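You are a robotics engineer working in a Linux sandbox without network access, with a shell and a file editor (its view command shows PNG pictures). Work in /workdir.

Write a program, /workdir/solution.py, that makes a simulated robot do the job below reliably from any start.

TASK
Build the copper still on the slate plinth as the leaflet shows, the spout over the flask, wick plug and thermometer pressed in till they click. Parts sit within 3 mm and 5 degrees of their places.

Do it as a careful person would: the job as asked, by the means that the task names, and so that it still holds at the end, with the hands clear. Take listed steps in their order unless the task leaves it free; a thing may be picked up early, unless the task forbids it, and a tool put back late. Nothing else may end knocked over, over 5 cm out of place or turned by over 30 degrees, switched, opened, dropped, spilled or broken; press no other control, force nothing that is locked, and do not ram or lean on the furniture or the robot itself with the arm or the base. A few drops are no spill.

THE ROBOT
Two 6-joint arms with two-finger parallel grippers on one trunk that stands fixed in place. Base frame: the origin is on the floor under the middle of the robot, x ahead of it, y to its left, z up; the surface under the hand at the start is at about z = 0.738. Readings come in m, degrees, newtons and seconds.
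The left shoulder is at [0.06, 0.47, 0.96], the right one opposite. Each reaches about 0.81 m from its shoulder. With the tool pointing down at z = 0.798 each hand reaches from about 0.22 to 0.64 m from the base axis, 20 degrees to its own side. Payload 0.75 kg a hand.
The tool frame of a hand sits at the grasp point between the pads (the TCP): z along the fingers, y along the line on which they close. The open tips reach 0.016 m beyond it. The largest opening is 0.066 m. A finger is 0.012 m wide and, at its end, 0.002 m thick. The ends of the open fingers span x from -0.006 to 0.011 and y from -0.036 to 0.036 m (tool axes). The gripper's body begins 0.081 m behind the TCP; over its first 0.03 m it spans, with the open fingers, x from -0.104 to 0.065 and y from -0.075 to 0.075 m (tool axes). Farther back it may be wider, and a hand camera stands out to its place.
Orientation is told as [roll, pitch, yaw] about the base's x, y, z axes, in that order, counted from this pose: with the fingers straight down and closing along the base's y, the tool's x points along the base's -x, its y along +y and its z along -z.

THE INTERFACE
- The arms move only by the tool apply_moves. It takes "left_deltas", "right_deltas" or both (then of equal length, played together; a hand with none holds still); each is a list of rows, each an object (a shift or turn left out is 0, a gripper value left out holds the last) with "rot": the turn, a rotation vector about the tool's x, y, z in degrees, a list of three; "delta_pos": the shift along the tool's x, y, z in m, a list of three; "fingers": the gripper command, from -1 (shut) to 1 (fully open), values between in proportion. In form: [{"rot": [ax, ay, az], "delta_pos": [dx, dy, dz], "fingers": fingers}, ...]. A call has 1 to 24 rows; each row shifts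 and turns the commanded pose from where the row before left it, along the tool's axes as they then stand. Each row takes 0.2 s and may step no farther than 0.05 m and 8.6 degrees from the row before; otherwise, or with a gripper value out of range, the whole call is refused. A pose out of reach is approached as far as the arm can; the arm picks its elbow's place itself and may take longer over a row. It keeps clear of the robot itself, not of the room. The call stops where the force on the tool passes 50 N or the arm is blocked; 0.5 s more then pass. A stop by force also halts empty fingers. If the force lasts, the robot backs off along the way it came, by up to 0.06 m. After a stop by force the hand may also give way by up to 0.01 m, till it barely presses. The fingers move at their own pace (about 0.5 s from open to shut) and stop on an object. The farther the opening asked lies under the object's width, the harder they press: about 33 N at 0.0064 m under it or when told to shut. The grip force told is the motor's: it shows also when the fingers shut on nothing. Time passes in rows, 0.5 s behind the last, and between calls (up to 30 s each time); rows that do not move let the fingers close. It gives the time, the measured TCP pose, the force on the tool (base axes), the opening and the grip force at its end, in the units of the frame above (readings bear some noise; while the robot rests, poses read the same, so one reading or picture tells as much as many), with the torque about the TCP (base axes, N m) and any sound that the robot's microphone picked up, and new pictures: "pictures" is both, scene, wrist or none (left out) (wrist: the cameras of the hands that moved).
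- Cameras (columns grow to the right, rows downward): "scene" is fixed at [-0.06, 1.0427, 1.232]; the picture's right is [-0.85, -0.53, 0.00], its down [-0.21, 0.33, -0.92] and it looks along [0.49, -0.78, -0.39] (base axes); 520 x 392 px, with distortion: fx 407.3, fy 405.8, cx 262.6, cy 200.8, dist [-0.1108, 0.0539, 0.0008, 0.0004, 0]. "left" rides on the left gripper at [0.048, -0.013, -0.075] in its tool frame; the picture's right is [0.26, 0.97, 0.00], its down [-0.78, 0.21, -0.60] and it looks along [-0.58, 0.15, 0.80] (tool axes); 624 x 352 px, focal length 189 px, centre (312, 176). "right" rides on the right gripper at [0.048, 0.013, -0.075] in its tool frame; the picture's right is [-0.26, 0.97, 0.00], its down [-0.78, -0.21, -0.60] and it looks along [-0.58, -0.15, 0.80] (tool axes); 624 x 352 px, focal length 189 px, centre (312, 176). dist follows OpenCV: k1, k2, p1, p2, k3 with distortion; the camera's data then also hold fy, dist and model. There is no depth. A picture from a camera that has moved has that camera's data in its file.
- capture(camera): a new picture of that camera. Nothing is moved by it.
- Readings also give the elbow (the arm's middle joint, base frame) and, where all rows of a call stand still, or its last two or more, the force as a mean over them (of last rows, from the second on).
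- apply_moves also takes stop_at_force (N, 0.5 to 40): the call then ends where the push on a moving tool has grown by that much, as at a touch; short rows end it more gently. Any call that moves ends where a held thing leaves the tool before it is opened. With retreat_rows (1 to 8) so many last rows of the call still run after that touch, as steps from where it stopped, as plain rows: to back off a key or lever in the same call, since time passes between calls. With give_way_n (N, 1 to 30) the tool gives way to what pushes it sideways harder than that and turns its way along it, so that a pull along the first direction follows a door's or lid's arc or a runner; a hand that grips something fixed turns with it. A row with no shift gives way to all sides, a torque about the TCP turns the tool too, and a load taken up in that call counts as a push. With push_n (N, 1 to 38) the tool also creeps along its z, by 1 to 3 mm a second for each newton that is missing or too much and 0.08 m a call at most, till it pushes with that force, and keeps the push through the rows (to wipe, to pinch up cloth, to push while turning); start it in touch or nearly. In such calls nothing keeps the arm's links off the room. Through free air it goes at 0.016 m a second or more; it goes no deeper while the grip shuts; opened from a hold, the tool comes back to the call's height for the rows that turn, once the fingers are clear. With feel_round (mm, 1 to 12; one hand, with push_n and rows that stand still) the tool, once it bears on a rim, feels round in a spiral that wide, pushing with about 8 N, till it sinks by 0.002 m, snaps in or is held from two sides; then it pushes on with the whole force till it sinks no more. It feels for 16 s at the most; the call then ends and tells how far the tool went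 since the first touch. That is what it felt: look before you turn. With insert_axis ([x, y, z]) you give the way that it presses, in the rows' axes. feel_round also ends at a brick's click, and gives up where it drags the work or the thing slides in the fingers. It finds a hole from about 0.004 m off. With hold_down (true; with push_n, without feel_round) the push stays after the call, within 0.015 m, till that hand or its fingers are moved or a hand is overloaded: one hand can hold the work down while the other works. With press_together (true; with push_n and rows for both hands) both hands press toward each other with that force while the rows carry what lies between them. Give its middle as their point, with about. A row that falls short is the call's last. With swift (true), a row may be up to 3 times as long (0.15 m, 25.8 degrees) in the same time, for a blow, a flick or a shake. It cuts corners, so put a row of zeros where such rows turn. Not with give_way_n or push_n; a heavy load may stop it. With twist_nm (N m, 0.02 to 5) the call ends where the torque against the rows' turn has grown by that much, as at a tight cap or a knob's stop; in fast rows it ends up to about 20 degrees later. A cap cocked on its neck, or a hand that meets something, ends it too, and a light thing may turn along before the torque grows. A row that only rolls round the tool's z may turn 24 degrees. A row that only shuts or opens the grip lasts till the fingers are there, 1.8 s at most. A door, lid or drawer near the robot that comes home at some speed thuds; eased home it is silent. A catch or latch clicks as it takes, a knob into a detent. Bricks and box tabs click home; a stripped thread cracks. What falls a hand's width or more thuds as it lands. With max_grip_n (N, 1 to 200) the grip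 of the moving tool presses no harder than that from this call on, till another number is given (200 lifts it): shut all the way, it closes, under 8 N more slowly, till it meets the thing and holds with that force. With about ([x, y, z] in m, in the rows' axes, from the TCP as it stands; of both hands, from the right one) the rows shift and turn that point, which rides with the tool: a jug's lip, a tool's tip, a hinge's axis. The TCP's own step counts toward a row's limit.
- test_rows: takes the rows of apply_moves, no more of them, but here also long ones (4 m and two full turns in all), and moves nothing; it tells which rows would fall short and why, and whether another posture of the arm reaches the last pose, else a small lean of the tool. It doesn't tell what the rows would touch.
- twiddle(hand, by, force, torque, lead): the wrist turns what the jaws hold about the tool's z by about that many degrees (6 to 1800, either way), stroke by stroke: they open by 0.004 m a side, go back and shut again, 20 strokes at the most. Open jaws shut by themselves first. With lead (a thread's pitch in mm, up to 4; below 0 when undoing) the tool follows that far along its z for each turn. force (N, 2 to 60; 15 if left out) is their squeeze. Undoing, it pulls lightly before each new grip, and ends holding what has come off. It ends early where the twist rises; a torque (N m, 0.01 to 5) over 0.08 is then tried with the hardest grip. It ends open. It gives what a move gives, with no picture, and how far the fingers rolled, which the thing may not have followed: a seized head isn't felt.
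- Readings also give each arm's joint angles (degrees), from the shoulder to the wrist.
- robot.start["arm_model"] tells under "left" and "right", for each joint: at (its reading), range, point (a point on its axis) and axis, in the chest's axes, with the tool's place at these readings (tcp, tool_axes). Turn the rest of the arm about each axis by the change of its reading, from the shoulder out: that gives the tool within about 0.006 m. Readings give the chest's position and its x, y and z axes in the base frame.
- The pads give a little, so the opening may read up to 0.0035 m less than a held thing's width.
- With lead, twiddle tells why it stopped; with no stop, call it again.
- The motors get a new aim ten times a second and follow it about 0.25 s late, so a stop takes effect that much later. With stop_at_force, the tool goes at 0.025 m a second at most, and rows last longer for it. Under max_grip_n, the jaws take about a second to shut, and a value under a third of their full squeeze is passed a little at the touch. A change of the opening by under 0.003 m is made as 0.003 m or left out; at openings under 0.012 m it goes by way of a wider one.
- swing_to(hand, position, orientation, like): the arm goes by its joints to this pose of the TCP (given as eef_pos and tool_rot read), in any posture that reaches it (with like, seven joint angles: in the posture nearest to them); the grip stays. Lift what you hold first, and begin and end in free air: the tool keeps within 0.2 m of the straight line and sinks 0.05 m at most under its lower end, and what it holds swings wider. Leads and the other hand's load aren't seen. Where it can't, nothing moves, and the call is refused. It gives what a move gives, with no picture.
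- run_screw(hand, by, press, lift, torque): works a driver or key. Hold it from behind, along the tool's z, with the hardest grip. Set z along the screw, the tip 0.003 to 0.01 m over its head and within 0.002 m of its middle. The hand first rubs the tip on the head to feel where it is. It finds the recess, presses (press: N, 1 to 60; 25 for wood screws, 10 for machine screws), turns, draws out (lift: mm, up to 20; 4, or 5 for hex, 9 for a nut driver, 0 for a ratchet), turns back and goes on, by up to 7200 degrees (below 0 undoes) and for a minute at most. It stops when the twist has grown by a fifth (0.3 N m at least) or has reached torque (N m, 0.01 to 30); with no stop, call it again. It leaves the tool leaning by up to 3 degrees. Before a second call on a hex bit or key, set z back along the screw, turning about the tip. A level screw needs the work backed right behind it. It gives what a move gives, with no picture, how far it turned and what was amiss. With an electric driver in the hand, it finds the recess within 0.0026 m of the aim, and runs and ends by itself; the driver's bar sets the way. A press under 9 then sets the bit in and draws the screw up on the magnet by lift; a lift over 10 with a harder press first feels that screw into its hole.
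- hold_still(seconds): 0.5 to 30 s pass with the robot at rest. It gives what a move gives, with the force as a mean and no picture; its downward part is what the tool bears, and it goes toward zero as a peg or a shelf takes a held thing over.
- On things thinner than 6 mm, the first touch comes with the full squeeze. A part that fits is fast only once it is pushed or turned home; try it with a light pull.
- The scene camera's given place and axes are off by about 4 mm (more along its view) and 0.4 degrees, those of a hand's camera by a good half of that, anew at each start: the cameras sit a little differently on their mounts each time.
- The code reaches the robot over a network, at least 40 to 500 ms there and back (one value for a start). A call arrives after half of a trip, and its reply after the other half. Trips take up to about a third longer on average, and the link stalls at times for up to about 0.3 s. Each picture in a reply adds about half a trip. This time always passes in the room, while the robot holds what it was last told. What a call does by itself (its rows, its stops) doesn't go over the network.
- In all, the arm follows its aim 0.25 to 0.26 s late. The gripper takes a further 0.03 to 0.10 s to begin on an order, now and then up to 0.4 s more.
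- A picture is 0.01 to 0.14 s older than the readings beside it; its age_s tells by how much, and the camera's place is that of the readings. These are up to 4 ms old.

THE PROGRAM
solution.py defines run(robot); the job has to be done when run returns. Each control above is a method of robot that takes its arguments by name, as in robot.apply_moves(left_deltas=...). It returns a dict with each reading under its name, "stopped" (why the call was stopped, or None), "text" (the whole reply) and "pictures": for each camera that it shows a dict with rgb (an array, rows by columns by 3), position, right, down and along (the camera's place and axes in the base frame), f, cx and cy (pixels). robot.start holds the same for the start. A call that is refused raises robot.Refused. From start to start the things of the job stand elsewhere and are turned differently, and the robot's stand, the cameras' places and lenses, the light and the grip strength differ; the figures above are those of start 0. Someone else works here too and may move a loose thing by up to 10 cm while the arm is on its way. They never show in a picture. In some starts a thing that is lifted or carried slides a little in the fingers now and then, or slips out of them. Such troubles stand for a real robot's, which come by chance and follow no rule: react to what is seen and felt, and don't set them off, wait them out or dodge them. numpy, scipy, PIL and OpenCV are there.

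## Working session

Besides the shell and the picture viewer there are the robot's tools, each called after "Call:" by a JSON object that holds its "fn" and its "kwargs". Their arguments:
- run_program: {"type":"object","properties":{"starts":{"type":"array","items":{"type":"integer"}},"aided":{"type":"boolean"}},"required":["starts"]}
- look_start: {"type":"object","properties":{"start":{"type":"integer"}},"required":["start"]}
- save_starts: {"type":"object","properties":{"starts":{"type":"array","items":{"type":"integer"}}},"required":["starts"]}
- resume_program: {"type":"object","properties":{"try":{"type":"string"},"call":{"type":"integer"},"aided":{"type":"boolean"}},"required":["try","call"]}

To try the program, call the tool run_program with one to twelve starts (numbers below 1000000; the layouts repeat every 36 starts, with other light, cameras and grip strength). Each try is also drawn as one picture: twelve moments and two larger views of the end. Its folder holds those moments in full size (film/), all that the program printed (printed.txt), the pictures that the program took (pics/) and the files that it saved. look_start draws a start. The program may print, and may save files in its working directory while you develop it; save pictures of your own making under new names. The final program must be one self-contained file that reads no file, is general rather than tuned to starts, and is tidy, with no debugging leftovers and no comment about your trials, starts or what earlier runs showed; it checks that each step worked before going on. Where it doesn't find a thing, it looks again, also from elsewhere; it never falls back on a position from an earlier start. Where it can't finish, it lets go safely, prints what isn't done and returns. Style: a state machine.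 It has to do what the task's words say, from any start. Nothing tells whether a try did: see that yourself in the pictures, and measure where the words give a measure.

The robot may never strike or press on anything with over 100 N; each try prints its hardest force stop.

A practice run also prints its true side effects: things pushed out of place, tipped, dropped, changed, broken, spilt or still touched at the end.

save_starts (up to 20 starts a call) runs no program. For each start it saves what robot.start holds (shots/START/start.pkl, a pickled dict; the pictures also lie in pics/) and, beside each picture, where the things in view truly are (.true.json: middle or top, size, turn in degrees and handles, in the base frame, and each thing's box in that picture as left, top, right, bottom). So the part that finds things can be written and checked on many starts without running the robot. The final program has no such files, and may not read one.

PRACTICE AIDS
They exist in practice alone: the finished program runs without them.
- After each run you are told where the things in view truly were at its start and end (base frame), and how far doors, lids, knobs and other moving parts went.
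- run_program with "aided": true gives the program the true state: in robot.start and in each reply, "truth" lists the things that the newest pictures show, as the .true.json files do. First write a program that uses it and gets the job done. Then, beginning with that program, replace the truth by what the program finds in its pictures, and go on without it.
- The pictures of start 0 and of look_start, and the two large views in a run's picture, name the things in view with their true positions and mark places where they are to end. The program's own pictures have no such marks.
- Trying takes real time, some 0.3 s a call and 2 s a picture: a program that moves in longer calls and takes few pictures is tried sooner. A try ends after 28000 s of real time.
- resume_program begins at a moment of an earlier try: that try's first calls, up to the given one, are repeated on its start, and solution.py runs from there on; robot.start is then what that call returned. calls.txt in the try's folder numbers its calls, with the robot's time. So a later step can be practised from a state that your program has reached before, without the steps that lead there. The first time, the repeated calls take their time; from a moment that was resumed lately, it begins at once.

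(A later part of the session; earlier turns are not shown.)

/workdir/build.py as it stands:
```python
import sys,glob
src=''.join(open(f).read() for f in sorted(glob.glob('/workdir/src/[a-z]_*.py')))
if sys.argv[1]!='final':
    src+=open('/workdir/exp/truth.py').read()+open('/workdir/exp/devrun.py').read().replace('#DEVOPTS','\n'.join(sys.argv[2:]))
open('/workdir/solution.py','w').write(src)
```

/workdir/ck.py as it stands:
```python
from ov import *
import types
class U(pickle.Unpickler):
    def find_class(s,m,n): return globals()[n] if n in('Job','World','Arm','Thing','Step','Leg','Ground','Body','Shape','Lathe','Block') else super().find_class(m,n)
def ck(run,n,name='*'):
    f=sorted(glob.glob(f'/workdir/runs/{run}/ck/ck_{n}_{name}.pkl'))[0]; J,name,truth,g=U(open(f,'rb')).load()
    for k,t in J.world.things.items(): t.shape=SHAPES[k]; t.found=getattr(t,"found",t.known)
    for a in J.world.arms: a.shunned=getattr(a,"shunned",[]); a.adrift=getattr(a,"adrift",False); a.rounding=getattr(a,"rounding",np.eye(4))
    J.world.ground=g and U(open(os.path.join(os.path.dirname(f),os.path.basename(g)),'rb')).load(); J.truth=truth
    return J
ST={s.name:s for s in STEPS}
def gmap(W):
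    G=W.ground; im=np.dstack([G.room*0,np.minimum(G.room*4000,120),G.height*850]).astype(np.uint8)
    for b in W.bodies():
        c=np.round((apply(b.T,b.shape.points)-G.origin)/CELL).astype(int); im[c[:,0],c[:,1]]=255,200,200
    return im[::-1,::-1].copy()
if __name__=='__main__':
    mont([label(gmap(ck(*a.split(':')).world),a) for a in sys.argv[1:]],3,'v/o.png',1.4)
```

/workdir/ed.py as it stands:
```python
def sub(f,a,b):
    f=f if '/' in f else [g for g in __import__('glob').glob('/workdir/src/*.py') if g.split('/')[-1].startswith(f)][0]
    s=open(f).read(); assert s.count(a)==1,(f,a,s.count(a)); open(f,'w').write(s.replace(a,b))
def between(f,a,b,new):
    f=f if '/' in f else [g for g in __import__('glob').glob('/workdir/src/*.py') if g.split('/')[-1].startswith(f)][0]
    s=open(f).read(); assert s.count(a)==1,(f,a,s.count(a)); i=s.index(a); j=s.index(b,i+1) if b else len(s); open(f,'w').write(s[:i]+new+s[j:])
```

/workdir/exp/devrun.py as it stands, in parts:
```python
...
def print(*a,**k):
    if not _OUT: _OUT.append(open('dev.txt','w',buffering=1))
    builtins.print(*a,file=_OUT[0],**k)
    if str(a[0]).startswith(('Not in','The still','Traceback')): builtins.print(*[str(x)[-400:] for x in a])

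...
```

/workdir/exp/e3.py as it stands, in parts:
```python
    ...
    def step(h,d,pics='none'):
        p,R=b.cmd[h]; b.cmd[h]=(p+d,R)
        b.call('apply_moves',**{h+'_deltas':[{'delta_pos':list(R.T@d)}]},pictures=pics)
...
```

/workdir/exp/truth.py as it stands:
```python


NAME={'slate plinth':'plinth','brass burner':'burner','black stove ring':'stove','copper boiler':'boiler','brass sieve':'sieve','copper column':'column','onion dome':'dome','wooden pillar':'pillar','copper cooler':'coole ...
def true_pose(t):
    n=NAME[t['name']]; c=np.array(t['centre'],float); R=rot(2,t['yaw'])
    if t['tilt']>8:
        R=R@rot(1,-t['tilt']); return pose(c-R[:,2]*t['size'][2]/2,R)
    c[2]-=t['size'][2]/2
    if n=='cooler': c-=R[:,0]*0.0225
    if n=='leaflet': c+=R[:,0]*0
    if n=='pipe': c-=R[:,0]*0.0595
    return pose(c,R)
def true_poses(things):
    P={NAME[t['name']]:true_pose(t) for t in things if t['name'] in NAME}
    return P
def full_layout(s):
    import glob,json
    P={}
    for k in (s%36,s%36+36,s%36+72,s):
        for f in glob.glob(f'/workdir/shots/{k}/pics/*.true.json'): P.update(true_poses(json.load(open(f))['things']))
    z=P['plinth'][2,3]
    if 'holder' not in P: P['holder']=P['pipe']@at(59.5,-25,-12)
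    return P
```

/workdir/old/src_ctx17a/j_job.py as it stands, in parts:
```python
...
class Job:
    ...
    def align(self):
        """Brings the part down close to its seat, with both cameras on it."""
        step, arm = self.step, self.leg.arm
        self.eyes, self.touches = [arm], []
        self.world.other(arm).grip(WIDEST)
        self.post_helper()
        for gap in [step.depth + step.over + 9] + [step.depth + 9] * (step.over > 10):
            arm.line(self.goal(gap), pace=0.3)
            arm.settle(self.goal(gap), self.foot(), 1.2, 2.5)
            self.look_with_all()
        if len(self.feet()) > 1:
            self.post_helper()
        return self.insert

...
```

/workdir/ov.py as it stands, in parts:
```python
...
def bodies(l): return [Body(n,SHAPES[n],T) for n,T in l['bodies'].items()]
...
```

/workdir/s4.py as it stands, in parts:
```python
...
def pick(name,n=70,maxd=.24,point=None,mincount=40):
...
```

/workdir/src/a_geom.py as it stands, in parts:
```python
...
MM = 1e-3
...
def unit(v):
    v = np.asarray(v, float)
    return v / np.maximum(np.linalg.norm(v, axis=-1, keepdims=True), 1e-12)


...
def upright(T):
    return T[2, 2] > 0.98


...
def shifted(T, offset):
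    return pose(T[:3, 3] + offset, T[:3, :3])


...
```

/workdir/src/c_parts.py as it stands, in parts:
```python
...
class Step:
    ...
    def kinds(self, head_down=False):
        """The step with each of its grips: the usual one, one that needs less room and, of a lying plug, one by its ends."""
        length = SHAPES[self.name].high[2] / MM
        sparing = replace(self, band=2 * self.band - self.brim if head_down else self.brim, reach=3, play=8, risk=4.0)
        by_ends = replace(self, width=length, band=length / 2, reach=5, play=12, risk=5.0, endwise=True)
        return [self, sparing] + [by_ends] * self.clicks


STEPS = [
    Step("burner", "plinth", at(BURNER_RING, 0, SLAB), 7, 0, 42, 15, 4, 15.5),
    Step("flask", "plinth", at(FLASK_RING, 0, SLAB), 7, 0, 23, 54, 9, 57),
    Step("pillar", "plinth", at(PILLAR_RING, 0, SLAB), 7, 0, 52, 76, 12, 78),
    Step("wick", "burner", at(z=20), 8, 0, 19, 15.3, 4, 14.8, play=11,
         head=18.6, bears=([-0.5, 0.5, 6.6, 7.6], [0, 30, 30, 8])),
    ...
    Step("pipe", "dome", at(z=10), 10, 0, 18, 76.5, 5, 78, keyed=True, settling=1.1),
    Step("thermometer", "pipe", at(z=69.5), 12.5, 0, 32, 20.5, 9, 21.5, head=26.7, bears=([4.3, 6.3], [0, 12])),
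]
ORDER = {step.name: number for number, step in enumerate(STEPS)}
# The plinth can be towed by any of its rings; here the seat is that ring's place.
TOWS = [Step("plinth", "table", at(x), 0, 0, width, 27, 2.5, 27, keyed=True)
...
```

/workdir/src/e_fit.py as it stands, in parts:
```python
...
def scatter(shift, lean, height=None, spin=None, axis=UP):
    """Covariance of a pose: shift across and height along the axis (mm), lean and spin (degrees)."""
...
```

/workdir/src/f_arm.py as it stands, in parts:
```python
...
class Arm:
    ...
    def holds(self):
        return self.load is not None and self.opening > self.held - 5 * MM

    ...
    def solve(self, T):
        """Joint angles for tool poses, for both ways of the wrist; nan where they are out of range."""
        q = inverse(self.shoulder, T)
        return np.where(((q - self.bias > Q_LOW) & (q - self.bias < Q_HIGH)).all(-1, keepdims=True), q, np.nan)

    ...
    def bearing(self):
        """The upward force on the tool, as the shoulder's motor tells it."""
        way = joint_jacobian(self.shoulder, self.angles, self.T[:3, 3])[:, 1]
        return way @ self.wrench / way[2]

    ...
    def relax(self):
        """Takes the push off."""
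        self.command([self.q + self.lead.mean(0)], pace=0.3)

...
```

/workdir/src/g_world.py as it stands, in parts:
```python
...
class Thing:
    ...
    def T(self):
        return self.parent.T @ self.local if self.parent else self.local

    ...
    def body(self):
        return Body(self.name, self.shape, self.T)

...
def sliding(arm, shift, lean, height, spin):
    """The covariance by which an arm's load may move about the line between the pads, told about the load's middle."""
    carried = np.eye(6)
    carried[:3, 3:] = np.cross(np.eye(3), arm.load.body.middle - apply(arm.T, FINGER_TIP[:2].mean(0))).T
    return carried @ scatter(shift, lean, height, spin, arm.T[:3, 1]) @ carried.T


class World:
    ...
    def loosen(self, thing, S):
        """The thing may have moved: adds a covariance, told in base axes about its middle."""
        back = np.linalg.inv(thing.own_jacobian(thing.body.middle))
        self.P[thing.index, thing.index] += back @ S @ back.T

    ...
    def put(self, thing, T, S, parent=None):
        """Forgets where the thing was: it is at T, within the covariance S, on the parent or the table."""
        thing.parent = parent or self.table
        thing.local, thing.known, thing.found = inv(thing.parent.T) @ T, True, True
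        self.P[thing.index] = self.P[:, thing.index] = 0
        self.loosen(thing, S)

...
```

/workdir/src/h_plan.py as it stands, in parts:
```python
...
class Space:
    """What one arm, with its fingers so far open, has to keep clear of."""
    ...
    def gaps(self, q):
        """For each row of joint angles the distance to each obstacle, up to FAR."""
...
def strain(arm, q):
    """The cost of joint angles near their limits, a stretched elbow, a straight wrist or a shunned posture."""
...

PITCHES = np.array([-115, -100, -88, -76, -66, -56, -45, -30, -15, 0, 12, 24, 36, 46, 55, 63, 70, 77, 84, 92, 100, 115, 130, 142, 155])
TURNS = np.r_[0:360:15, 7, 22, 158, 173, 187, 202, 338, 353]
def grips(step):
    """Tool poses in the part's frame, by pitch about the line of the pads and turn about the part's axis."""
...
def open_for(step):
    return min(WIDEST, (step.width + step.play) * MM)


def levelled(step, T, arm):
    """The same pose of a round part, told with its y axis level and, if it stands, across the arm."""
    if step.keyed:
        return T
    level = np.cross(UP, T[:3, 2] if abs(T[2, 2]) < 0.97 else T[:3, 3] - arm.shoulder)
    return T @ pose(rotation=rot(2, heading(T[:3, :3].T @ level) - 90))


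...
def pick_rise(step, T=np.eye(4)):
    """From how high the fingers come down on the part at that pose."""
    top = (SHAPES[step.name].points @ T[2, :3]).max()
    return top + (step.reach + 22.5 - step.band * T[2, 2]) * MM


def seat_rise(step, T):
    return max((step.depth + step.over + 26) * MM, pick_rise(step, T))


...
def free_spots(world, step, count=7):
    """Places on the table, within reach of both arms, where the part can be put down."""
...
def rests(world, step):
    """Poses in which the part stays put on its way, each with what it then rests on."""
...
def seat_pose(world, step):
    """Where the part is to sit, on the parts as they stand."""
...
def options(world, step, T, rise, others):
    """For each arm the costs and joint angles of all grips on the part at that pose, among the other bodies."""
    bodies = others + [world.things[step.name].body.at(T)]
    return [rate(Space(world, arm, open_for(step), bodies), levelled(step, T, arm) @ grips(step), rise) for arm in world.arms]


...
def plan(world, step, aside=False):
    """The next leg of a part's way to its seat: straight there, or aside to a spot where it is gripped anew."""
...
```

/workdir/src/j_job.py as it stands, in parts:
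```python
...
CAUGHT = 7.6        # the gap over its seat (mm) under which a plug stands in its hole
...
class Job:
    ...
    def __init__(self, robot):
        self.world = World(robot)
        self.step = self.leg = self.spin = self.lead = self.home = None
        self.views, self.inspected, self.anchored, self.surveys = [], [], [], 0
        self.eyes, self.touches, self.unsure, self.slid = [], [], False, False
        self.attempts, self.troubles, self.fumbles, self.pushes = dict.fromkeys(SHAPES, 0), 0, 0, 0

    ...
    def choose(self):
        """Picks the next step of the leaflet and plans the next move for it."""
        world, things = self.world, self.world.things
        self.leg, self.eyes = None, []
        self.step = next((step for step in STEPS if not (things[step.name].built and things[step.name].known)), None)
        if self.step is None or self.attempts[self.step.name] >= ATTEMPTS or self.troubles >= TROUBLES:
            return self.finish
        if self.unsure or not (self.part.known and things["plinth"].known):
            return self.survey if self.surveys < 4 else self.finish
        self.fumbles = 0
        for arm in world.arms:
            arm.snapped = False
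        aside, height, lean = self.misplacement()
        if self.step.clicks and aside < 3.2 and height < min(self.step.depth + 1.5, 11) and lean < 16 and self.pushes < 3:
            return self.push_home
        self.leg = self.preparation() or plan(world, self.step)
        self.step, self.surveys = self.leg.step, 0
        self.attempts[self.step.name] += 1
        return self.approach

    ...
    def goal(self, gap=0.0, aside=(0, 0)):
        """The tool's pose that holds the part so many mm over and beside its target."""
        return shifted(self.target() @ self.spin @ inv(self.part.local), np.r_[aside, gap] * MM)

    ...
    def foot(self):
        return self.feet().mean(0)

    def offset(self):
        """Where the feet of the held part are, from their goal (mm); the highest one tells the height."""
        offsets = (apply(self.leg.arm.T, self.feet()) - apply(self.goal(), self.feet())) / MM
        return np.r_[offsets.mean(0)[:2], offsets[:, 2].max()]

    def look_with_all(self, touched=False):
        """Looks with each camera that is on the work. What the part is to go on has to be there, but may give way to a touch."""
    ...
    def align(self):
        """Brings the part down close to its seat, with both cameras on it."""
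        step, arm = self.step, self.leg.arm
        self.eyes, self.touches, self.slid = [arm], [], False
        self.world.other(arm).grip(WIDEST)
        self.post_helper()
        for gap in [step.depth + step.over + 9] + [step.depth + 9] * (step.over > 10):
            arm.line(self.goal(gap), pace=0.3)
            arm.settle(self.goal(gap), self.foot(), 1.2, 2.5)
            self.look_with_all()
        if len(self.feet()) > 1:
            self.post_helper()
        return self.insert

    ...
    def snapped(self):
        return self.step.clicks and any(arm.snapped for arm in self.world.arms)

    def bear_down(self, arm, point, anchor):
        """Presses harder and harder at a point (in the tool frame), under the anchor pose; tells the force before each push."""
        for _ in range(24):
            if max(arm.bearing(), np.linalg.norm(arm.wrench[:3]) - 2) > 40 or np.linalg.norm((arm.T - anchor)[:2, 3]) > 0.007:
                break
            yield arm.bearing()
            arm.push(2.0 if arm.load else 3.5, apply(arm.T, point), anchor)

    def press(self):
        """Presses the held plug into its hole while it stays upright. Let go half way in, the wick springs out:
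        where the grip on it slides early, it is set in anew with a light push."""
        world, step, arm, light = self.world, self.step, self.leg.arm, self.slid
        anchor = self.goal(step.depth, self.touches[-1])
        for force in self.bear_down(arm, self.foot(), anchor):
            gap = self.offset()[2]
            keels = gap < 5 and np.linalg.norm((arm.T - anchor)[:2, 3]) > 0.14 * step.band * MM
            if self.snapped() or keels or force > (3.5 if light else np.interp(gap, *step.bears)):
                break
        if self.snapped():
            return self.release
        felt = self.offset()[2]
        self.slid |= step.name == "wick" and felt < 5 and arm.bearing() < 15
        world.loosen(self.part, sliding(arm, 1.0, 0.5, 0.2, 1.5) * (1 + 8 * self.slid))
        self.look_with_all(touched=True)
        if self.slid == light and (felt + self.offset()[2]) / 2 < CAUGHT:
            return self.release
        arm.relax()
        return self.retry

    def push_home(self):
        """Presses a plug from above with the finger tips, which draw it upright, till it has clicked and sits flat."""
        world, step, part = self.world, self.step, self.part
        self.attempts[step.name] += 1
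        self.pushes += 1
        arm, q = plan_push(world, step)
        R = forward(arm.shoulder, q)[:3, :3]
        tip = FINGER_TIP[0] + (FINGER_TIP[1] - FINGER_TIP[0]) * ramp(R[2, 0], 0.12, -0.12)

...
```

```bash
cd /workdir && ./ds.sh 065_start223; ls runs/065_start223/ck | grep -E "ck_(29|3[0-4]|9[89]|10)" | tr '\n' ' '; cat > z.py <<'E'
from ck import *
J=ck('065_start223',990); W=J.world; th=W.things['thermometer']; print(th.T.round(3), W.floor, [a.shoulder for a in W.arms], [a.bias.round(1) for a in W.arms])
st=ST['thermometer']
for kind in st.kinds(True):
    for (c,q),a in zip(options(W,kind,th.T,pick_rise(kind,th.T),W.bodies(th)),W.arms):
        print(kind.band,kind.endwise,a.hand,[(int(PITCHES[p]) if not kind.endwise else p,round(c[p].min(),1)) for p in range(len(c)) if np.isfinite(c[p].min())])
seat=seat_pose(W,st); print(seat[:3,3])
for kind in st.kinds(True):
    for (c,q),a in zip(options(W,kind,seat,seat_rise(kind,seat),W.bodies(th)),W.arms):
        print('seat',kind.band,kind.endwise,a.hand,[(int(PITCHES[p]) if not kind.endwise else p,round(c[p].min(),1)) for p in range(len(c)) if np.isfinite(c[p].min())])
print(np.round(free_spots(W,st),3)); print(len(list(rests(W,st))))
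E
python z.py; python ck.py 065_start223:990
```

```text
== 065_start223
surv@8 stray pipe [-2.1 1.3 3.7] 0 no-ther no-wick insp@52 | burn@59Rc2 | flas@115R>tc3 | flas@144Lc1 | pill@201Lc1 | wick@253R>tc8 | wick@287Lc5 <TROUBLE 291 approach the wick is not where it was> surv@292 no-ther ?wick insp@336 push@342 <TROUBLE 345 push_home the wick is not where it was> surv@346 no-wick insp@393 insp@400 | wick@407Lc5 t1 s0.0z8 p0.2 e0.7 push@450 snap479 stray wick [-2.5 0.9 1. ] 6 push@486 stray wick [-1.5 1.1 -1. ] 6 push@507 stray wick [-2.2 0.9 0.5] 7 | stov@529Lc6 | boil@586Lc3 | siev@638Lc3 t0 s1.4 p2.7 e2.1 | colu@686Lc3 | dome@738Lc3 | cool@792Rc5 retr@832 | coil@865Rc3 | pipe@929Rc5 <TROUBLE 990 choose no grip takes the thermometer to its place> surv@990 <TROUBLE 1034 choose no grip takes the thermometer to its place> surv@1034 <TROUBLE 1076 choose no grip takes the thermometer to its place> surv@1076 <TROUBLE 1118 choose no grip takes the thermometer to its place> <Not in place: thermometer> <VERDICT cooler 1.1 z-0.2 t0 y-2; thermometer 247.0 z-232.5 t180 y0;>
ck_1034_calibrate.pkl ck_1034_choose.pkl ck_1034_recover.pkl ck_1034_review.pkl ck_1034_search.pkl ck_1034_survey.pkl ck_1076_calibrate.pkl ck_1076_choose.pkl ck_1076_recover.pkl ck_1076_review.pkl ck_1076_search.pkl ck_1076_survey.pkl ck_291_recover.pkl ck_292_survey.pkl ck_336_calibrate.pkl ck_336_inspect.pkl ck_336_review.pkl ck_336_search.pkl ck_342_choose.pkl ck_342_push_home.pkl ck_342_search.pkl ck_345_recover.pkl ck_346_survey.pkl ck_985_release.pkl ck_988_check.pkl ck_990_choose.pkl ck_990_recover.pkl ck_990_survey.pkl ck_99_lower.pkl [[ 0.27 -0.96  0.04  0.7 ]
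 [-0.96 -0.27 -0.   -0.19]
 [ 0.01 -0.04 -1.    0.77]
 [ 0.    0.    0.    1.  ]] 0.7418129285500581 [array([0.06, 0.47, 0.96]), array([ 0.06, -0.47,  0.96])] [array([ 0. ,  0.4, -0.5,  0.3,  1.6,  1. ]), array([-0.4, -0.5,  0.1,  1.8,  0.9,  1.3])]
20.5 False left []
20.5 False right []
19.5 False left []
19.5 False right []
13.65 True left []
13.65 True right []
[ 0.49 -0.06  1.  ]
seat 20.5 False left [(-115, np.float64(5.4)), (-100, np.float64(3.6)), (-88, np.float64(2.8)), (-76, np.float64(2.1)), (-66, np.float64(1.7)), (-56, np.float64(1.3)), (-45, np.float64(1.4)), (46, np.float64(1.0)), (55, np.float64(1.2)), (63, np.float64(1.5)), (70, np.float64(1.8)), (77, np.float64(2.2)), (84, np.float64(2.5)), (92, np.float64(3.0)), (100, np.float64(3.6)), (115, np.float64(5.0))]
seat 20.5 False right [(-115, np.float64(4.7)), (-100, np.float64(3.5)), (-88, np.float64(2.8)), (-76, np.float64(2.1)), (-66, np.float64(1.7)), (-56, np.float64(1.3)), (-45, np.float64(0.9)), (-30, np.float64(0.6)), (24, np.float64(0.5)), (36, np.float64(0.7)), (46, np.float64(1.0)), (55, np.float64(1.2)), (63, np.float64(1.5)), (70, np.float64(1.8)), (77, np.float64(2.2)), (84, np.float64(2.5)), (92, np.float64(3.0)), (100, np.float64(3.5)), (115, np.float64(4.6))]
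seat 19.5 False left [(-115, np.float64(5.9)), (-100, np.float64(4.3)), (-88, np.float64(3.5)), (-76, np.float64(2.8)), (-66, np.float64(2.4)), (-56, np.float64(2.0)), (-45, np.float64(1.9)), (46, np.float64(1.6)), (55, np.float64(1.9)), (63, np.float64(2.3)), (70, np.float64(2.6)), (77, np.float64(2.9)), (84, np.float64(3.2)), (92, np.float64(3.7)), (100, np.float64(4.2)), (115, np.float64(5.5))]
seat 19.5 False right [(-115, np.float64(5.3)), (-100, np.float64(4.2)), (-88, np.float64(3.5)), (-76, np.float64(2.8)), (-66, np.float64(2.4)), (-56, np.float64(2.0)), (-45, np.float64(1.6)), (-30, np.float64(1.2)), (24, np.float64(1.1)), (36, np.float64(1.3)), (46, np.float64(1.6)), (55, np.float64(1.9)), (63, np.float64(2.3)), (70, np.float64(2.6)), (77, np.float64(2.9)), (84, np.float64(3.2)), (92, np.float64(3.7)), (100, np.float64(4.2)), (115, np.float64(5.3))]
seat 13.65 True left []
seat 13.65 True right []
[[ 0.34  0.    0.74]
 [ 0.32 -0.06  0.74]
 [ 0.34  0.06  0.74]
 [ 0.32 -0.12  0.74]
 [ 0.35  0.12  0.74]
 [ 0.38 -0.04  0.74]
 [ 0.4   0.01  0.74]]
48
```

```bash
cd /workdir && cat > z.py <<'E'
from ck import *
J=ck('065_start223',990); W=J.world; th=W.things['thermometer']; a=W.arms[1]
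print(np.linalg.norm((th.T[:3,3]-a.shoulder)[:2]))
st=ST['thermometer']
for kind in st.kinds(True)[:2]:
    bodies=W.bodies(th)+[th.body]
    sp=Space(W,a,open_for(kind),bodies); tools=levelled(kind,th.T,a)@grips(kind); rise=pick_rise(kind,th.T)
    names=['floor','plat','plat2','sh','ground']+[b.name for b in bodies]
    qs=[a.solve(tools+np.outer([0,0,s*rise,0],[0,0,0,1])) for s in (0,.35,1)]
    c=strain(a,qs[0])+.5*strain(a,qs[2])
    print(kind.band,rise)
    for p in range(len(PITCHES)):
        k=np.argwhere(np.isfinite(c[p]))
        if len(k):
            g=np.array([sp.gaps(q[p][tuple(k.T)]) for q in qs])-np.array([1,1,6])[:,None,None]*1e-3
            m=g.min((0,2)); i=m.argmax(); s,o=np.unravel_index(g[:,i].argmin(),g[:,i].shape)
            print(PITCHES[p],len(k),TURNS[k[i,0]],k[i,1],round(c[p][tuple(k[i])],1),round(m[i]*1e3,1),s,names[o],qs[0][p][tuple(k[i])].round())
E
python z.py
```

```text
0.6943930187365847
20.5 0.05206089592641479
-115 15 330 0 2.5 -24.8 0 floor [  14.   68.   60.  102.   36. -124.]
115 11 158 0 1.6 -60.9 0 floor [ 16.  65.  66. 119.  30.  43.]
130 15 150 0 1.7 -21.8 0 floor [16. 66. 55. 65. 31. 91.]
142 13 202 0 1.6 -5.3 0 floor [  29.   65.   49.  -33.   33. -130.]
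19.5 0.045061914446381995
-115 16 330 0 1.9 -21.1 0 floor [  14.   66.   62.  102.   36. -126.]
-100 3 353 1 2.5 -50.1 0 floor [ 21.  68.  74. -14. -44.   7.]
115 15 150 0 2.2 -57.2 0 floor [ 13.  67.  62. 103.  37.  53.]
130 15 150 0 1.2 -17.4 0 floor [15. 64. 57. 66. 31. 90.]
142 15 202 0 1.1 -0.1 0 floor [  29.   64.   51.  -34.   32. -129.]
```

```bash
cd /workdir && cat > e.py <<'E'
from ed import *
sub('h_','''PITCHES = np.array([-115, -100, -88, -76, -66, -56, -45, -30, -15, 0, 12, 24, 36, 46, 55, 63, 70, 77, 84, 92, 100, 115, 130, 142, 155])''',
'''PITCHES = np.array([-148, -136, -126, -115, -100, -88, -76, -66, -56, -45, -30, -15, 0,
                    12, 24, 36, 46, 55, 63, 70, 77, 84, 92, 100, 115, 130, 142, 155])''')
E
python e.py; python build.py dev; cat > z2.py <<'E'
from ck import *
import time
J=ck('065_start223',990); W=J.world; th=W.things['thermometer']; a=W.arms[1]; st=ST['thermometer']; T0=th.T.copy()
u=unit((T0[:3,3]-a.shoulder)*[1,1,0])
for d in (0,.02,.04,.06):
    W.put(th,shifted(T0,u*d),scatter(1,1)); t=time.time()
    try:
        leg=plan(W,st); print(d,leg.arm.hand,round(leg.cost,1),leg.step.band,leg.pick.round(),leg.final,None if leg.final else leg.goal[:3,2:].round(2).T,time.time()-t)
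    except Trouble as e: print(d,e)
E
python z.py; python z2.py
```

```text
0.6943930187365847
20.5 0.05206089592641479
-148 6 15 0 2.8 -6.5 0 floor [ 27.  68.  40. -16.  40.  28.]
-136 17 22 0 1.3 -5.9 0 floor [ 30.  64.  54. -48.  27.  65.]
-126 15 353 1 3.7 -6.0 0 floor [ 22.  61.  68. -57.  -8.  51.]
-115 15 330 0 2.5 -24.8 0 floor [  14.   68.   60.  102.   36. -124.]
115 11 158 0 1.6 -60.9 0 floor [ 16.  65.  66. 119.  30.  43.]
130 15 150 0 1.7 -21.8 0 floor [16. 66. 55. 65. 31. 91.]
142 13 202 0 1.6 -5.3 0 floor [  29.   65.   49.  -33.   33. -130.]
19.5 0.045061914446381995
-148 10 22 0 3.0 -0.1 0 floor [ 28.  68.  39. -22.  43.  38.]
-136 17 22 0 0.9 -0.5 0 floor [ 30.  63.  56. -49.  27.  66.]
-126 15 345 0 2.2 -1.2 0 floor [  19.   60.   68.   98.   15. -111.]
-115 16 330 0 1.9 -21.1 0 floor [  14.   66.   62.  102.   36. -126.]
-100 3 353 1 2.5 -50.1 0 floor [ 21.  68.  74. -14. -44.   7.]
115 15 150 0 2.2 -57.2 0 floor [ 13.  67.  62. 103.  37.  53.]
130 15 150 0 1.2 -17.4 0 floor [15. 64. 57. 66. 31. 90.]
142 15 202 0 1.1 -0.1 0 floor [  29.   64.   51.  -34.   32. -129.]
0 no grip takes the thermometer to its place
0.02 no grip takes the thermometer to its place
0.04 no grip takes the thermometer to its place
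0.06 no grip takes the thermometer to its place
```

```bash
cd /workdir && cat > e.py <<'E'
from ed import *
sub('c_','20.5, 9, 21.5, head','20.5, 9, 22.7, head')
E
python e.py; python build.py dev; python z.py | tail -9; python z2.py; python - <<'E'
from ck import *
J=ck('065_start223',990); W=J.world; th=W.things['thermometer']; print((th.body.bottom-W.floor)*1e3, (th.T[2,3]-W.floor)*1e3)
E
cat src/g_world.py
```

```text
18.3 0.043863136670342646
-148 10 22 0 3.0 1.1 0 floor [ 28.  68.  39. -22.  44.  38.]
-136 17 22 1 0.8 0.7 0 floor [  30.   62.   56.  131.  -27. -114.]
-126 15 345 0 2.1 -0.0 0 floor [  19.   60.   68.   98.   15. -111.]
-115 16 330 0 1.9 -19.9 0 floor [  14.   66.   62.  102.   36. -126.]
-100 3 353 1 2.4 -48.9 0 floor [ 21.  67.  74. -14. -44.   7.]
115 15 150 0 2.1 -56.0 0 floor [ 13.  67.  62. 103.  37.  53.]
130 15 150 0 1.1 -16.2 0 floor [15. 64. 57. 66. 31. 90.]
142 15 202 0 1.0 1.1 0 floor [  29.   64.   52.  -34.   32. -129.]
0 right 10.0 18.3 [  28.   62.   55.  -28.   27. -140.] False [[-0.5   0.87  0.  ]
 [-0.12 -0.14  0.02]] 11.020645380020142
0.02 right 10.7 18.3 [ 28.  66.  49. -36.  24.  47.] False [[-0.5   0.87  0.  ]
 [-0.12 -0.14  0.02]] 10.815609216690063
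0.04 no grip takes the thermometer to its place
0.06 no grip takes the thermometer to its place
-1.7364492599126757 25.619448649964127


# ---------------------------------------------------------------- what is known of the room

MOUNT = {hand: pose([0.0478, side * 0.0125, -0.0747], Rotation.from_matrix(np.array(
    [[-side * 0.2558, 0.9667, 0], [-0.7757, -side * 0.2052, -0.5968], [-0.577, -side * 0.1528, 0.8023]]).T).as_matrix())
    for hand, side in (("left", -1), ("right", 1))}
POSTURE_ERROR = np.array([0.15, 0.25, 0.25, 0.3, 0.3, 0.3])
ARM_ERROR = np.r_[1.2, 1.2, 1.2, 3, 3, 3, POSTURE_ERROR, [4 * MM] * 3]
BALL = unit(np.array([(x, y, z) for x in (-1, 0, 1) for y in (-1, 0, 1) for z in (-1, 0, 1) if x or y or z]))


class FingerEdges(Shape):
    """The outline of the open fingers, by which a camera's place on its hand is measured."""

    def __init__(self):
        lines = [(FINGER_TIP[0], FINGER_TIP[1], 0.1, 0.9, 6), (FINGER_TIP[3], FINGER_HEEL[3], 0.03, 0.8, 40),
                 (FINGER_TIP[0], FINGER_HEEL[0], 0.03, 0.7, 40)]
        points = np.vstack([a + np.linspace(s0, s1, n)[:, None] * (b - a) for a, b, s0, s1, n in lines])
        runs = np.vstack([np.tile(unit(b - a), (n, 1)) for a, b, _, _, n in lines])
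        runs = np.vstack([runs, runs * [1, -1, 1]])
        self.creases = np.hstack([np.vstack(both_fingers(points, WIDEST)), runs, runs])
        self.solids = self.back = ()
        self.middle, self.radius = np.zeros(3), 0.0


class Thing:
    """A pose that hangs on a parent (an arm, another thing or nothing), with six entries in the world's covariance."""

    def __init__(self, name, parent, local, index):
        self.name, self.parent, self.local, self.index = name, parent, local, slice(index, index + 6)
        self.shape = SHAPES.get(name)
        self.found = False          # it has been found once
        self.known = False          # its place is known now
        self.moved = False          # a hand has been at it
        self.built = False          # it sits where the leaflet shows it

    @property
    def T(self):
        return self.parent.T @ self.local if self.parent else self.local

    @property
    def body(self):
        return Body(self.name, self.shape, self.T)

    def own_jacobian(self, pivot):
        T = self.T
        R = T[:3, :3]
        return np.block([[R, np.cross(R.T, pivot - T[:3, 3]).T], [0 * R, R]])

    def jacobian(self, pivot):
        J = self.parent.jacobian(pivot) if self.parent else np.zeros((6, STATES))
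        J[:, self.index] = self.own_jacobian(pivot)
        return J

    def correct(self, change):
        self.local = self.local @ pose(change[:3], turn(change[3:]))


def sliding(arm, shift, lean, height, spin):
    """The covariance by which an arm's load may move about the line between the pads, told about the load's middle."""
    carried = np.eye(6)
    carried[:3, 3:] = np.cross(np.eye(3), arm.load.body.middle - apply(arm.T, FINGER_TIP[:2].mean(0))).T
    return carried @ scatter(shift, lean, height, spin, arm.T[:3, 1]) @ carried.T


class World:
    """One Kalman filter over the arms' errors, the cameras' mounts, the table and all things on it."""

    def __init__(self, robot):
        self.robot, self.P = robot, np.zeros((STATES, STATES))
        self.arms = [Arm(robot, "left", 0), Arm(robot, "right", 15)]
        indices = iter(range(30, STATES, 6))
        self.table = Thing("table", None, pose([0.45, 0, 0.74]), next(indices))
        self.P[self.table.index, self.table.index] = scatter(0, 0, height=10)
        self.things = {name: Thing(name, self.table, np.eye(4), next(indices)) for name in SHAPES}
        for arm in self.arms:
            self.P[arm.index, arm.index] = np.diag(ARM_ERROR) ** 2
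            arm.camera = Thing("camera", arm, MOUNT[arm.hand], next(indices))
            self.P[arm.camera.index, arm.camera.index] = scatter(1.4, 0.25, height=3)
        self.ground = None
        self.frames = [*self.arms, *[arm.camera for arm in self.arms], self.table, *self.things.values()]

    @property
    def floor(self):
        return self.table.T[2, 3]

    def other(self, arm):
        return self.arms[arm is self.arms[0]]

    def bodies(self, *without):
        return [t.body for t in self.things.values() if t.known and t not in without]

    # The filter.

    def update(self, H, S, step, after=0.0):
        """Takes in that the quantities H x, of covariance S, were found at step with the covariance after."""
        K = np.linalg.solve(S, H @ self.P).T
        self.P -= K @ (S - after) @ K.T
        self.P = (self.P + self.P.T) / 2
        change = K @ step
        for frame in self.frames:
            frame.correct(change[frame.index])

    def loosen(self, thing, S):
        """The thing may have moved: adds a covariance, told in base axes about its middle."""
        back = np.linalg.inv(thing.own_jacobian(thing.body.middle))
        self.P[thing.index, thing.index] += back @ S @ back.T

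    def drift(self, arm, least=0.0):
        """The part of the arm's errors that goes with its posture changes as it moves."""
        keep = math.exp(-np.sum((arm.q - arm.settled_at) ** 2) / 35 ** 2 - least)
        arm.settled_at, i = arm.q.copy(), slice(arm.index.start + 6, arm.index.start + 12)
        self.P[i] *= keep
        self.P[:, i] *= keep
        self.P[i, i] += np.diag(POSTURE_ERROR ** 2) * (1 - keep ** 2)
        arm.correct(np.r_[np.zeros(6), arm.errors[6:12] * (keep - 1), np.zeros(3)])

    def hang(self, thing, parent):
        """From now on the thing moves with that parent."""
        T = thing.T
        old = thing.jacobian(T[:3, 3]) - parent.jacobian(T[:3, 3])
        A = np.eye(STATES)
        A[thing.index] = np.linalg.solve(thing.own_jacobian(T[:3, 3]), old)
        self.P = A @ self.P @ A.T
        thing.parent, thing.local = parent, inv(parent.T) @ T

    def put(self, thing, T, S, parent=None):
        """Forgets where the thing was: it is at T, within the covariance S, on the parent or the table."""
        thing.parent = parent or self.table
        thing.local, thing.known, thing.found = inv(thing.parent.T) @ T, True, True
        self.P[thing.index] = self.P[:, thing.index] = 0
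        self.loosen(thing, S)

    def tie(self, thing, frame, T, pivot, noise):
        """Takes in that the thing is at T, which moves with the frame, within the noise (about the pivot)."""
        H = thing.jacobian(pivot) - frame.jacobian(pivot)
        carried = T @ inv(thing.T)
        self.update(H, H @ self.P @ H.T + noise, np.r_[apply(carried, pivot) - pivot, rotvec(carried)])

    def doubt(self, thing, frame, pivot):
        """The covariance of a thing's pose as seen from a frame."""
        H = thing.jacobian(pivot) - frame.jacobian(pivot)
        return H @ self.P @ H.T

    # Pictures.

    def shoot(self, arm):
        """A picture from the resting arm, with the readings that go with it."""
        reply = arm.send([{"delta_pos": [0.0, 0.0, 0.0]}], pictures="wrist")
        self.other(arm).read(reply)
        for each in self.arms:
            self.drift(each)
            if each.load and not each.holds():
                each.give_up(f"the {each.load.name} left the tool")
        return reply["pictures"][arm.hand]

    def picture(self, arm):
        """A new view, with the hands masked out."""
        shot = self.shoot(arm)
        other = self.other(arm)
        balls = [middle + radius * BALL for middle, radius in zip(*other.body_balls(other.angles))]
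        view = View(shot, arm.camera.T, arm.fingers() + other.fingers() + balls)
        view.arm, view.q = arm, arm.q
        return view

    @contextmanager
    def recall(self, view):
        """Lets the arm stand, in thought, where it took the view."""
        arm, now = view.arm, view.arm.q
        arm.q = view.q
        self.drift(arm)
        view.camera = arm.camera.T
        yield arm
        view.camera, arm.q = arm.camera.T, now
        self.drift(arm)

    def measure_mount(self, arm):
        """Finds the camera's place on the hand from the open fingers in its picture."""
        view = View(self.shoot(arm), arm.camera.T)
        H = arm.jacobian(arm.T[:3, 3]) - arm.camera.jacobian(arm.T[:3, 3])
        S = H @ self.P @ H.T + scatter(0.2, 0.05)
        match = fit(view, Body("fingers", FingerEdges(), arm.T), S)
        if match and match.support > 0.5:
            self.update(H, S, match.step, match.covariance)
            return True
        return False

    def match(self, view, thing, slack=None):
        """Fits one thing to the view and takes in the result; slack is a covariance by which it may have moved.

        Gives True if it is there, False if it isn't and None if the view can't tell."""
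        arm, body = view.arm, thing.body
        view.camera = arm.camera.T
        others, sight = self.bodies(thing), body.middle - view.camera[:3, 3]
        distance, edges = np.linalg.norm(sight), Edges(view, body, others)
        H = thing.jacobian(body.middle) - arm.camera.jacobian(body.middle)
        S = H @ self.P @ H.T + scatter(0.2 + 1.2 * distance, 0.02 / body.shape.radius,
                                       0.3 + distance * (2 + 0.2 / body.shape.radius), axis=sight / distance)
        match = fit(view, body, S, others, edges)
        if match and slack is not None and match.merit < 0.7:
            moved = fit(view, body, S + slack, others, edges)
            gain = 0.23 if thing.parent in self.arms and match.merit > 0.3 else 0.1
            if moved and moved.merit > max(match.merit + gain, 0.35):
                match, S = moved, S + slack
                self.loosen(thing, slack)
        if match is None or match.merit < 0.27:
            return False if match and match.count > 50 else None
        self.update(H, S, match.step, match.covariance)
        return True

    def absorb(self, view, slack):
        """Fits all known things to the view; gives what it told of each."""
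        shown = [(len(Edges(view, t.body, self.bodies(t), cell=4)), t) for t in self.things.values() if t.known]
        seen = {thing: self.match(view, thing, slack.get(thing))
                for count, thing in sorted(shown, key=lambda pair: -pair[0]) if count >= 12}
        view.camera = view.arm.camera.T
        return seen

    def look(self, arm, slack=None):
        """Takes a picture and fits all known things to it; gives the view and what it told of each."""
        view, slack = self.picture(arm), {self.things["holder"]: scatter(6, 0, 0, 5), **(slack or {})}
        for each in self.arms:
            if each.load:
                self.loosen(each.load, sliding(each, 0.2, 0.08, 0.05, 0.3) * (each is arm))
                slack[each.load] = sliding(each, 2.5, 3, 0.2, 9)
        seen = self.absorb(view, slack)
        if seen.get(arm.load) is False:
            self.find_load(view)
            raise Trouble(f"the {arm.load.name} has swung between the fingers")
        if self.things["cooler"] in slack:
            find_spout(self, view)
        return view, seen

    def find_load(self, view):
        """Takes in how far the load of the view's arm has swung about the line between the pads, if that shows."""
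        arm, load = view.arm, view.arm.load
        S, pivot = sliding(arm, 3, 3, 0.5, 9), apply(arm.T, FINGER_TIP[:2].mean(0) - 0.006 * UP)
        poses = [nudged(load.T, np.r_[0, 0, 0, angle * arm.T[:3, 1]], pivot) for angle in np.radians(np.arange(-120, 121, 15))]
        matches = [match for match in (fit(view, load.body.at(T), S, self.bodies(load)) for T in poses) if match and match.count > 50]
        best = max(matches, key=lambda match: match.merit, default=None)
        if best and best.merit > 0.35:
            self.put(load, best.body.T, best.covariance + scatter(1, 1), arm)

    def review(self, views):
        """Fits all known things to earlier views afresh; gives those that the views speak against."""
        for arm in self.arms:
            self.P[arm.index, arm.index] += np.diag(0.2 * ARM_ERROR) ** 2
        votes = {thing: 0 for thing in self.things.values() if thing.known}
        for thing in votes:
            self.loosen(thing, scatter(2, 0, 0, 1) if thing.parent is self.table else scatter(0.5, 0.2))
        for view in views:
            with self.recall(view):
                for thing, there in self.absorb(view, {}).items():
                    votes[thing] += {True: 1, False: -1, None: 0}[there]
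        return [thing for thing in votes if votes[thing] < 0]

    def stray(self, body, views, seat):
        """The body at a pose nearby, but not sunk into its seat, that the views bear out clearly better, if there is one."""
        others = self.bodies(self.things[body.name])

        def merit(candidate):
            return sum(m.merit for m in (fit(view, candidate, scatter(0.7, 0.5), others) for view in views) if m)

        matches = [fit(view, body.at(shifted(body.T, rise * UP)), scatter(4, 6), others) for view in views for rise in (0, 0.01)]
        best = max((match.body for match in matches if match and (match.body.T - seat)[2, 3] > -0.003), key=merit, default=body)
        return best if merit(best) > merit(body) + 0.09 * len(views) else None

    # Taking and leaving things.

    def take(self, arm, thing):
        """The fingers have shut on the thing: it rides along with them."""
        self.drift(arm, 0.03)
        self.hang(thing, arm)
        arm.load, arm.held, thing.built = thing, arm.opening, False
        self.loosen(thing, sliding(arm, 0.4, 1.5, 2.0, 1.0))

    def square(self, arm, pad):
        """Takes in that the axis of the load runs square between the pads, at that point (in the tool frame)."""
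        T, across, pad = arm.load.T, arm.T[:3, 1], apply(arm.T, pad)
        axis = T[:3, 2]
        point = T[:3, 3] + axis * ((pad - T[:3, 3]) @ axis)
        squared = turn_between(axis, axis - across * (axis @ across))
        T = nudged(T, np.r_[across * ((pad - point) @ across), rotvec(squared)], point)
        noise = scatter(100, 0, 0.3, axis=across) + scatter(0, 100, 0, 0.5, axis=unit(np.cross(across, axis)))
        self.tie(arm.load, arm, T, point, noise)

    def leave(self, arm, parent):
        """The fingers have opened: the load stays on the parent."""
        self.drift(arm, 0.03)
        self.hang(arm.load, parent)
        arm.load = None

    def lay(self, thing):
        """Takes in that the thing rests on the table."""
        T, middle = thing.T, thing.body.middle
        if upright(T):
            T = nudged(T, np.r_[0, 0, 0, rotvec(turn_between(T[:3, 2], UP))], middle)
        T = shifted(T, (self.floor - thing.body.at(T).bottom) * UP)
        self.tie(thing, self.table, T, middle, scatter(100, 0.2 if upright(T) else 100, 0.3, 100))
```

```bash
cd /workdir && cp -r src old/src_ctx18a && cat > e.py <<'E'
from ed import *
between('j_','    def press(self):','    def push_home(self):','''    def press(self):
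        """Presses the held plug into its hole while it stays upright. Let go half way in, the wick springs out:
        where its head slides through the pads, it is put aside, to be taken by its stub."""
        world, step, arm = self.world, self.step, self.leg.arm
        anchor = self.goal(step.depth, self.touches[-1])
        for force in self.bear_down(arm, self.foot(), anchor):
            gap = self.offset()[2]
            keels = gap < 5 and np.linalg.norm((arm.T - anchor)[:2, 3]) > 0.14 * step.band * MM
            if self.snapped() or keels or force > np.interp(gap, *step.bears):
                break
        if self.snapped():
            return self.release
        felt = self.offset()[2]
        slides = step.name == "wick" and not self.slippery and felt < 3 and arm.bearing() < 15
        self.slippery |= slides
        world.loosen(self.part, sliding(arm, 1.0, 0.5, 0.2, 1.5) * (1 + 8 * slides))
        self.look_with_all(touched=True)
        if not slides and (felt + self.offset()[2]) / 2 < CAUGHT:
            return self.release
        arm.relax()
        return self.put_aside if slides else self.retry

''')
sub('j_','self.unsure, self.slid = [], [], False, False','self.unsure, self.slippery = [], [], False, False')
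sub('j_','self.eyes, self.touches, self.slid = [arm], [], False','self.eyes, self.touches = [arm], []')
sub('j_','plan(world, self.step)\n','plan(world, BY_STUB if self.slippery and self.step.name == "wick" else self.step)\n')
sub('c_','# The plinth can be towed','''# Held by its stub, the wick is pressed in by the finger tips on its head.
BY_STUB = replace(STEPS[ORDER["wick"]], width=6.2, band=24.5, reach=3, brim=25.5, play=16, bears=([-3.5, -2.5, 5, 7], [0, 34, 34, 8]))
# The plinth can be towed''')
sub('f_','self.opening > self.held - 5 * MM','self.opening > max(self.held - 5 * MM, 0.3 * self.held)')
E
python e.py; grep -n "slid\|resume" exp/devrun.py
```

```text
6:DEV=dict(aided=True, resume=None, stop=None)
147:    if DEV['resume']:
148:        job,name,R.truth,g=pickle.load(open(DEV['resume'],'rb')); job.world.robot=R; job.world.ground=g and pickle.load(open(os.path.join(os.path.dirname(DEV['resume']),os.path.basename(g)),'rb'))
153:        job.slid=getattr(job,'slid',False)
154:        R.n=int(DEV['resume'].split('ck_')[1].split('_')[0]); exec(DEV.get('patch','')); name=DEV.get('state',name)
```

```bash
cd /workdir && sed -i "s/job.slid=getattr(job,'slid',False)/job.slippery=getattr(job,'slippery',False)/" exp/devrun.py && sed -n 145,156p exp/devrun.py | cut -c1-220 && python build.py dev "DEV['stop']=('stove','approach')" "DEV['resume']='/workdir/runs/056_start216/ck/ck_310_press.pkl'" "DEV['once']=1"
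```

```text
    R=Logged(robot)
    import sys,types; m=types.ModuleType(__name__); m.__dict__.update(globals()); sys.modules[__name__]=m
    if DEV['resume']:
        job,name,R.truth,g=pickle.load(open(DEV['resume'],'rb')); job.world.robot=R; job.world.ground=g and pickle.load(open(os.path.join(os.path.dirname(DEV['resume']),os.path.basename(g)),'rb'))
        for n,t in job.world.things.items(): t.shape=SHAPES[n]
        for a in job.world.arms: a.robot=R; a.rounding=getattr(a,'rounding',np.eye(4)); a.adrift|=DEV.get('resync',False); a.held=getattr(a,'held',a.opening)
        for s in [job.step]+([job.leg.step] if job.leg else []):
            if s and s.name in ORDER: s.__dict__.update({k:getattr(STEPS[ORDER[s.name]],k) for k in('bears','depth','head')})
        job.slippery=getattr(job,'slippery',False)
        R.n=int(DEV['resume'].split('ck_')[1].split('_')[0]); exec(DEV.get('patch','')); name=DEV.get('state',name)
    else: job=Job(R); name='begin'
    JOB[0]=job
```

Call:
{"fn": "resume_program", "kwargs": {"try": "056_start216", "call": 310, "aided": true}}

```text
start 216: the program ran to its end; ended at 799 s after 117 calls; force stops 0; side effects: none; picture: runs/075_start216/film.png
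truly, at the start (base frame, m): slate plinth middle [0.447, 0.115, 0.751], turned -83.0 degrees; brass burner middle [0.295, 0.131, 0.752], turned -52.0 degrees; black stove ring middle [0.443, 0.381, 0.767], turned 27.0 degrees; copper boiler middle [0.438, 0.53, 0.778], turned -123.0 degrees; brass sieve middle [0.538, 0.298, 0.755], turned -127.0 degrees; copper column middle [0.307, 0.298, 0.763], turned 91.0 degrees; onion dome middle [0.3, 0.399, 0.77], turned 26.0 degrees; wooden pillar middle [0.319, -0.113, 0.779], turned 178.0 degrees; copper cooler middle [0.266, 0.009, 0.779], turned 108.0 degrees; cooling coil middle [0.357, -0.198, 0.785], turned -99.0 degrees; receiving flask middle [0.436, -0.308, 0.769], turned 161.0 degrees; swan neck pipe middle [0.63, -0.15, 0.79], turned -77.0 degrees; wick plug middle [0.558, -0.162, 0.755], turned -29.0 degrees; round thermometer middle [0.613, -0.029, 0.751], turned -104.0 degrees; leaflet middle [0.664, 0.532, 0.87], turned -83.0 degrees; knurled spindle middle [0.341, 0.636, 0.788], turned -83.0 degrees
truly, at the end (base frame, m): slate plinth middle [0.446, 0.116, 0.751], turned -83.0 degrees; brass burner middle [0.436, 0.2, 0.772], turned -31.0 degrees; black stove ring middle [0.443, 0.381, 0.767], turned 27.0 degrees; copper boiler middle [0.438, 0.53, 0.778], turned -123.0 degrees; brass sieve middle [0.538, 0.298, 0.755], turned -127.0 degrees; copper column middle [0.307, 0.298, 0.763], turned 91.0 degrees; onion dome middle [0.3, 0.399, 0.77], turned 26.0 degrees; wooden pillar middle [0.45, 0.08, 0.799], turned -161.0 degrees; copper cooler middle [0.266, 0.009, 0.779], turned 108.0 degrees; cooling coil middle [0.357, -0.198, 0.785], turned -99.0 degrees; receiving flask middle [0.458, 0.008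, 0.789], turned -170.0 degrees; swan neck pipe middle [0.63, -0.15, 0.79], turned -77.0 degrees; wick plug middle [0.436, 0.2, 0.791], turned -36.0 degrees; round thermometer middle [0.613, -0.029, 0.751], turned -104.0 degrees; leaflet middle [0.664, 0.532, 0.87], turned -83.0 degrees; pipe holder middle [0.606, -0.156, 0.771], turned -77.0 degrees
Not in place: stove, boiler, sieve, column, dome, cooler, coil, pipe, thermometer
VERDICT stove 180.8 z-19.5 t0 y0; boiler 329.6 z-69.5 t0 y-0; sieve 141.5 z-130.0 t0 y-0; column 161.5 z-139.5 t0 y0; dome 240.5 z-179.5 t0 y0; cooler 200.5 z-94.2 t0 y-169; coil 294.4 z-104.2 t0 y-0; pipe 343.9 z-178.5 t0 y6; thermometer 289.9 z-259.5 t0 y-0;
```

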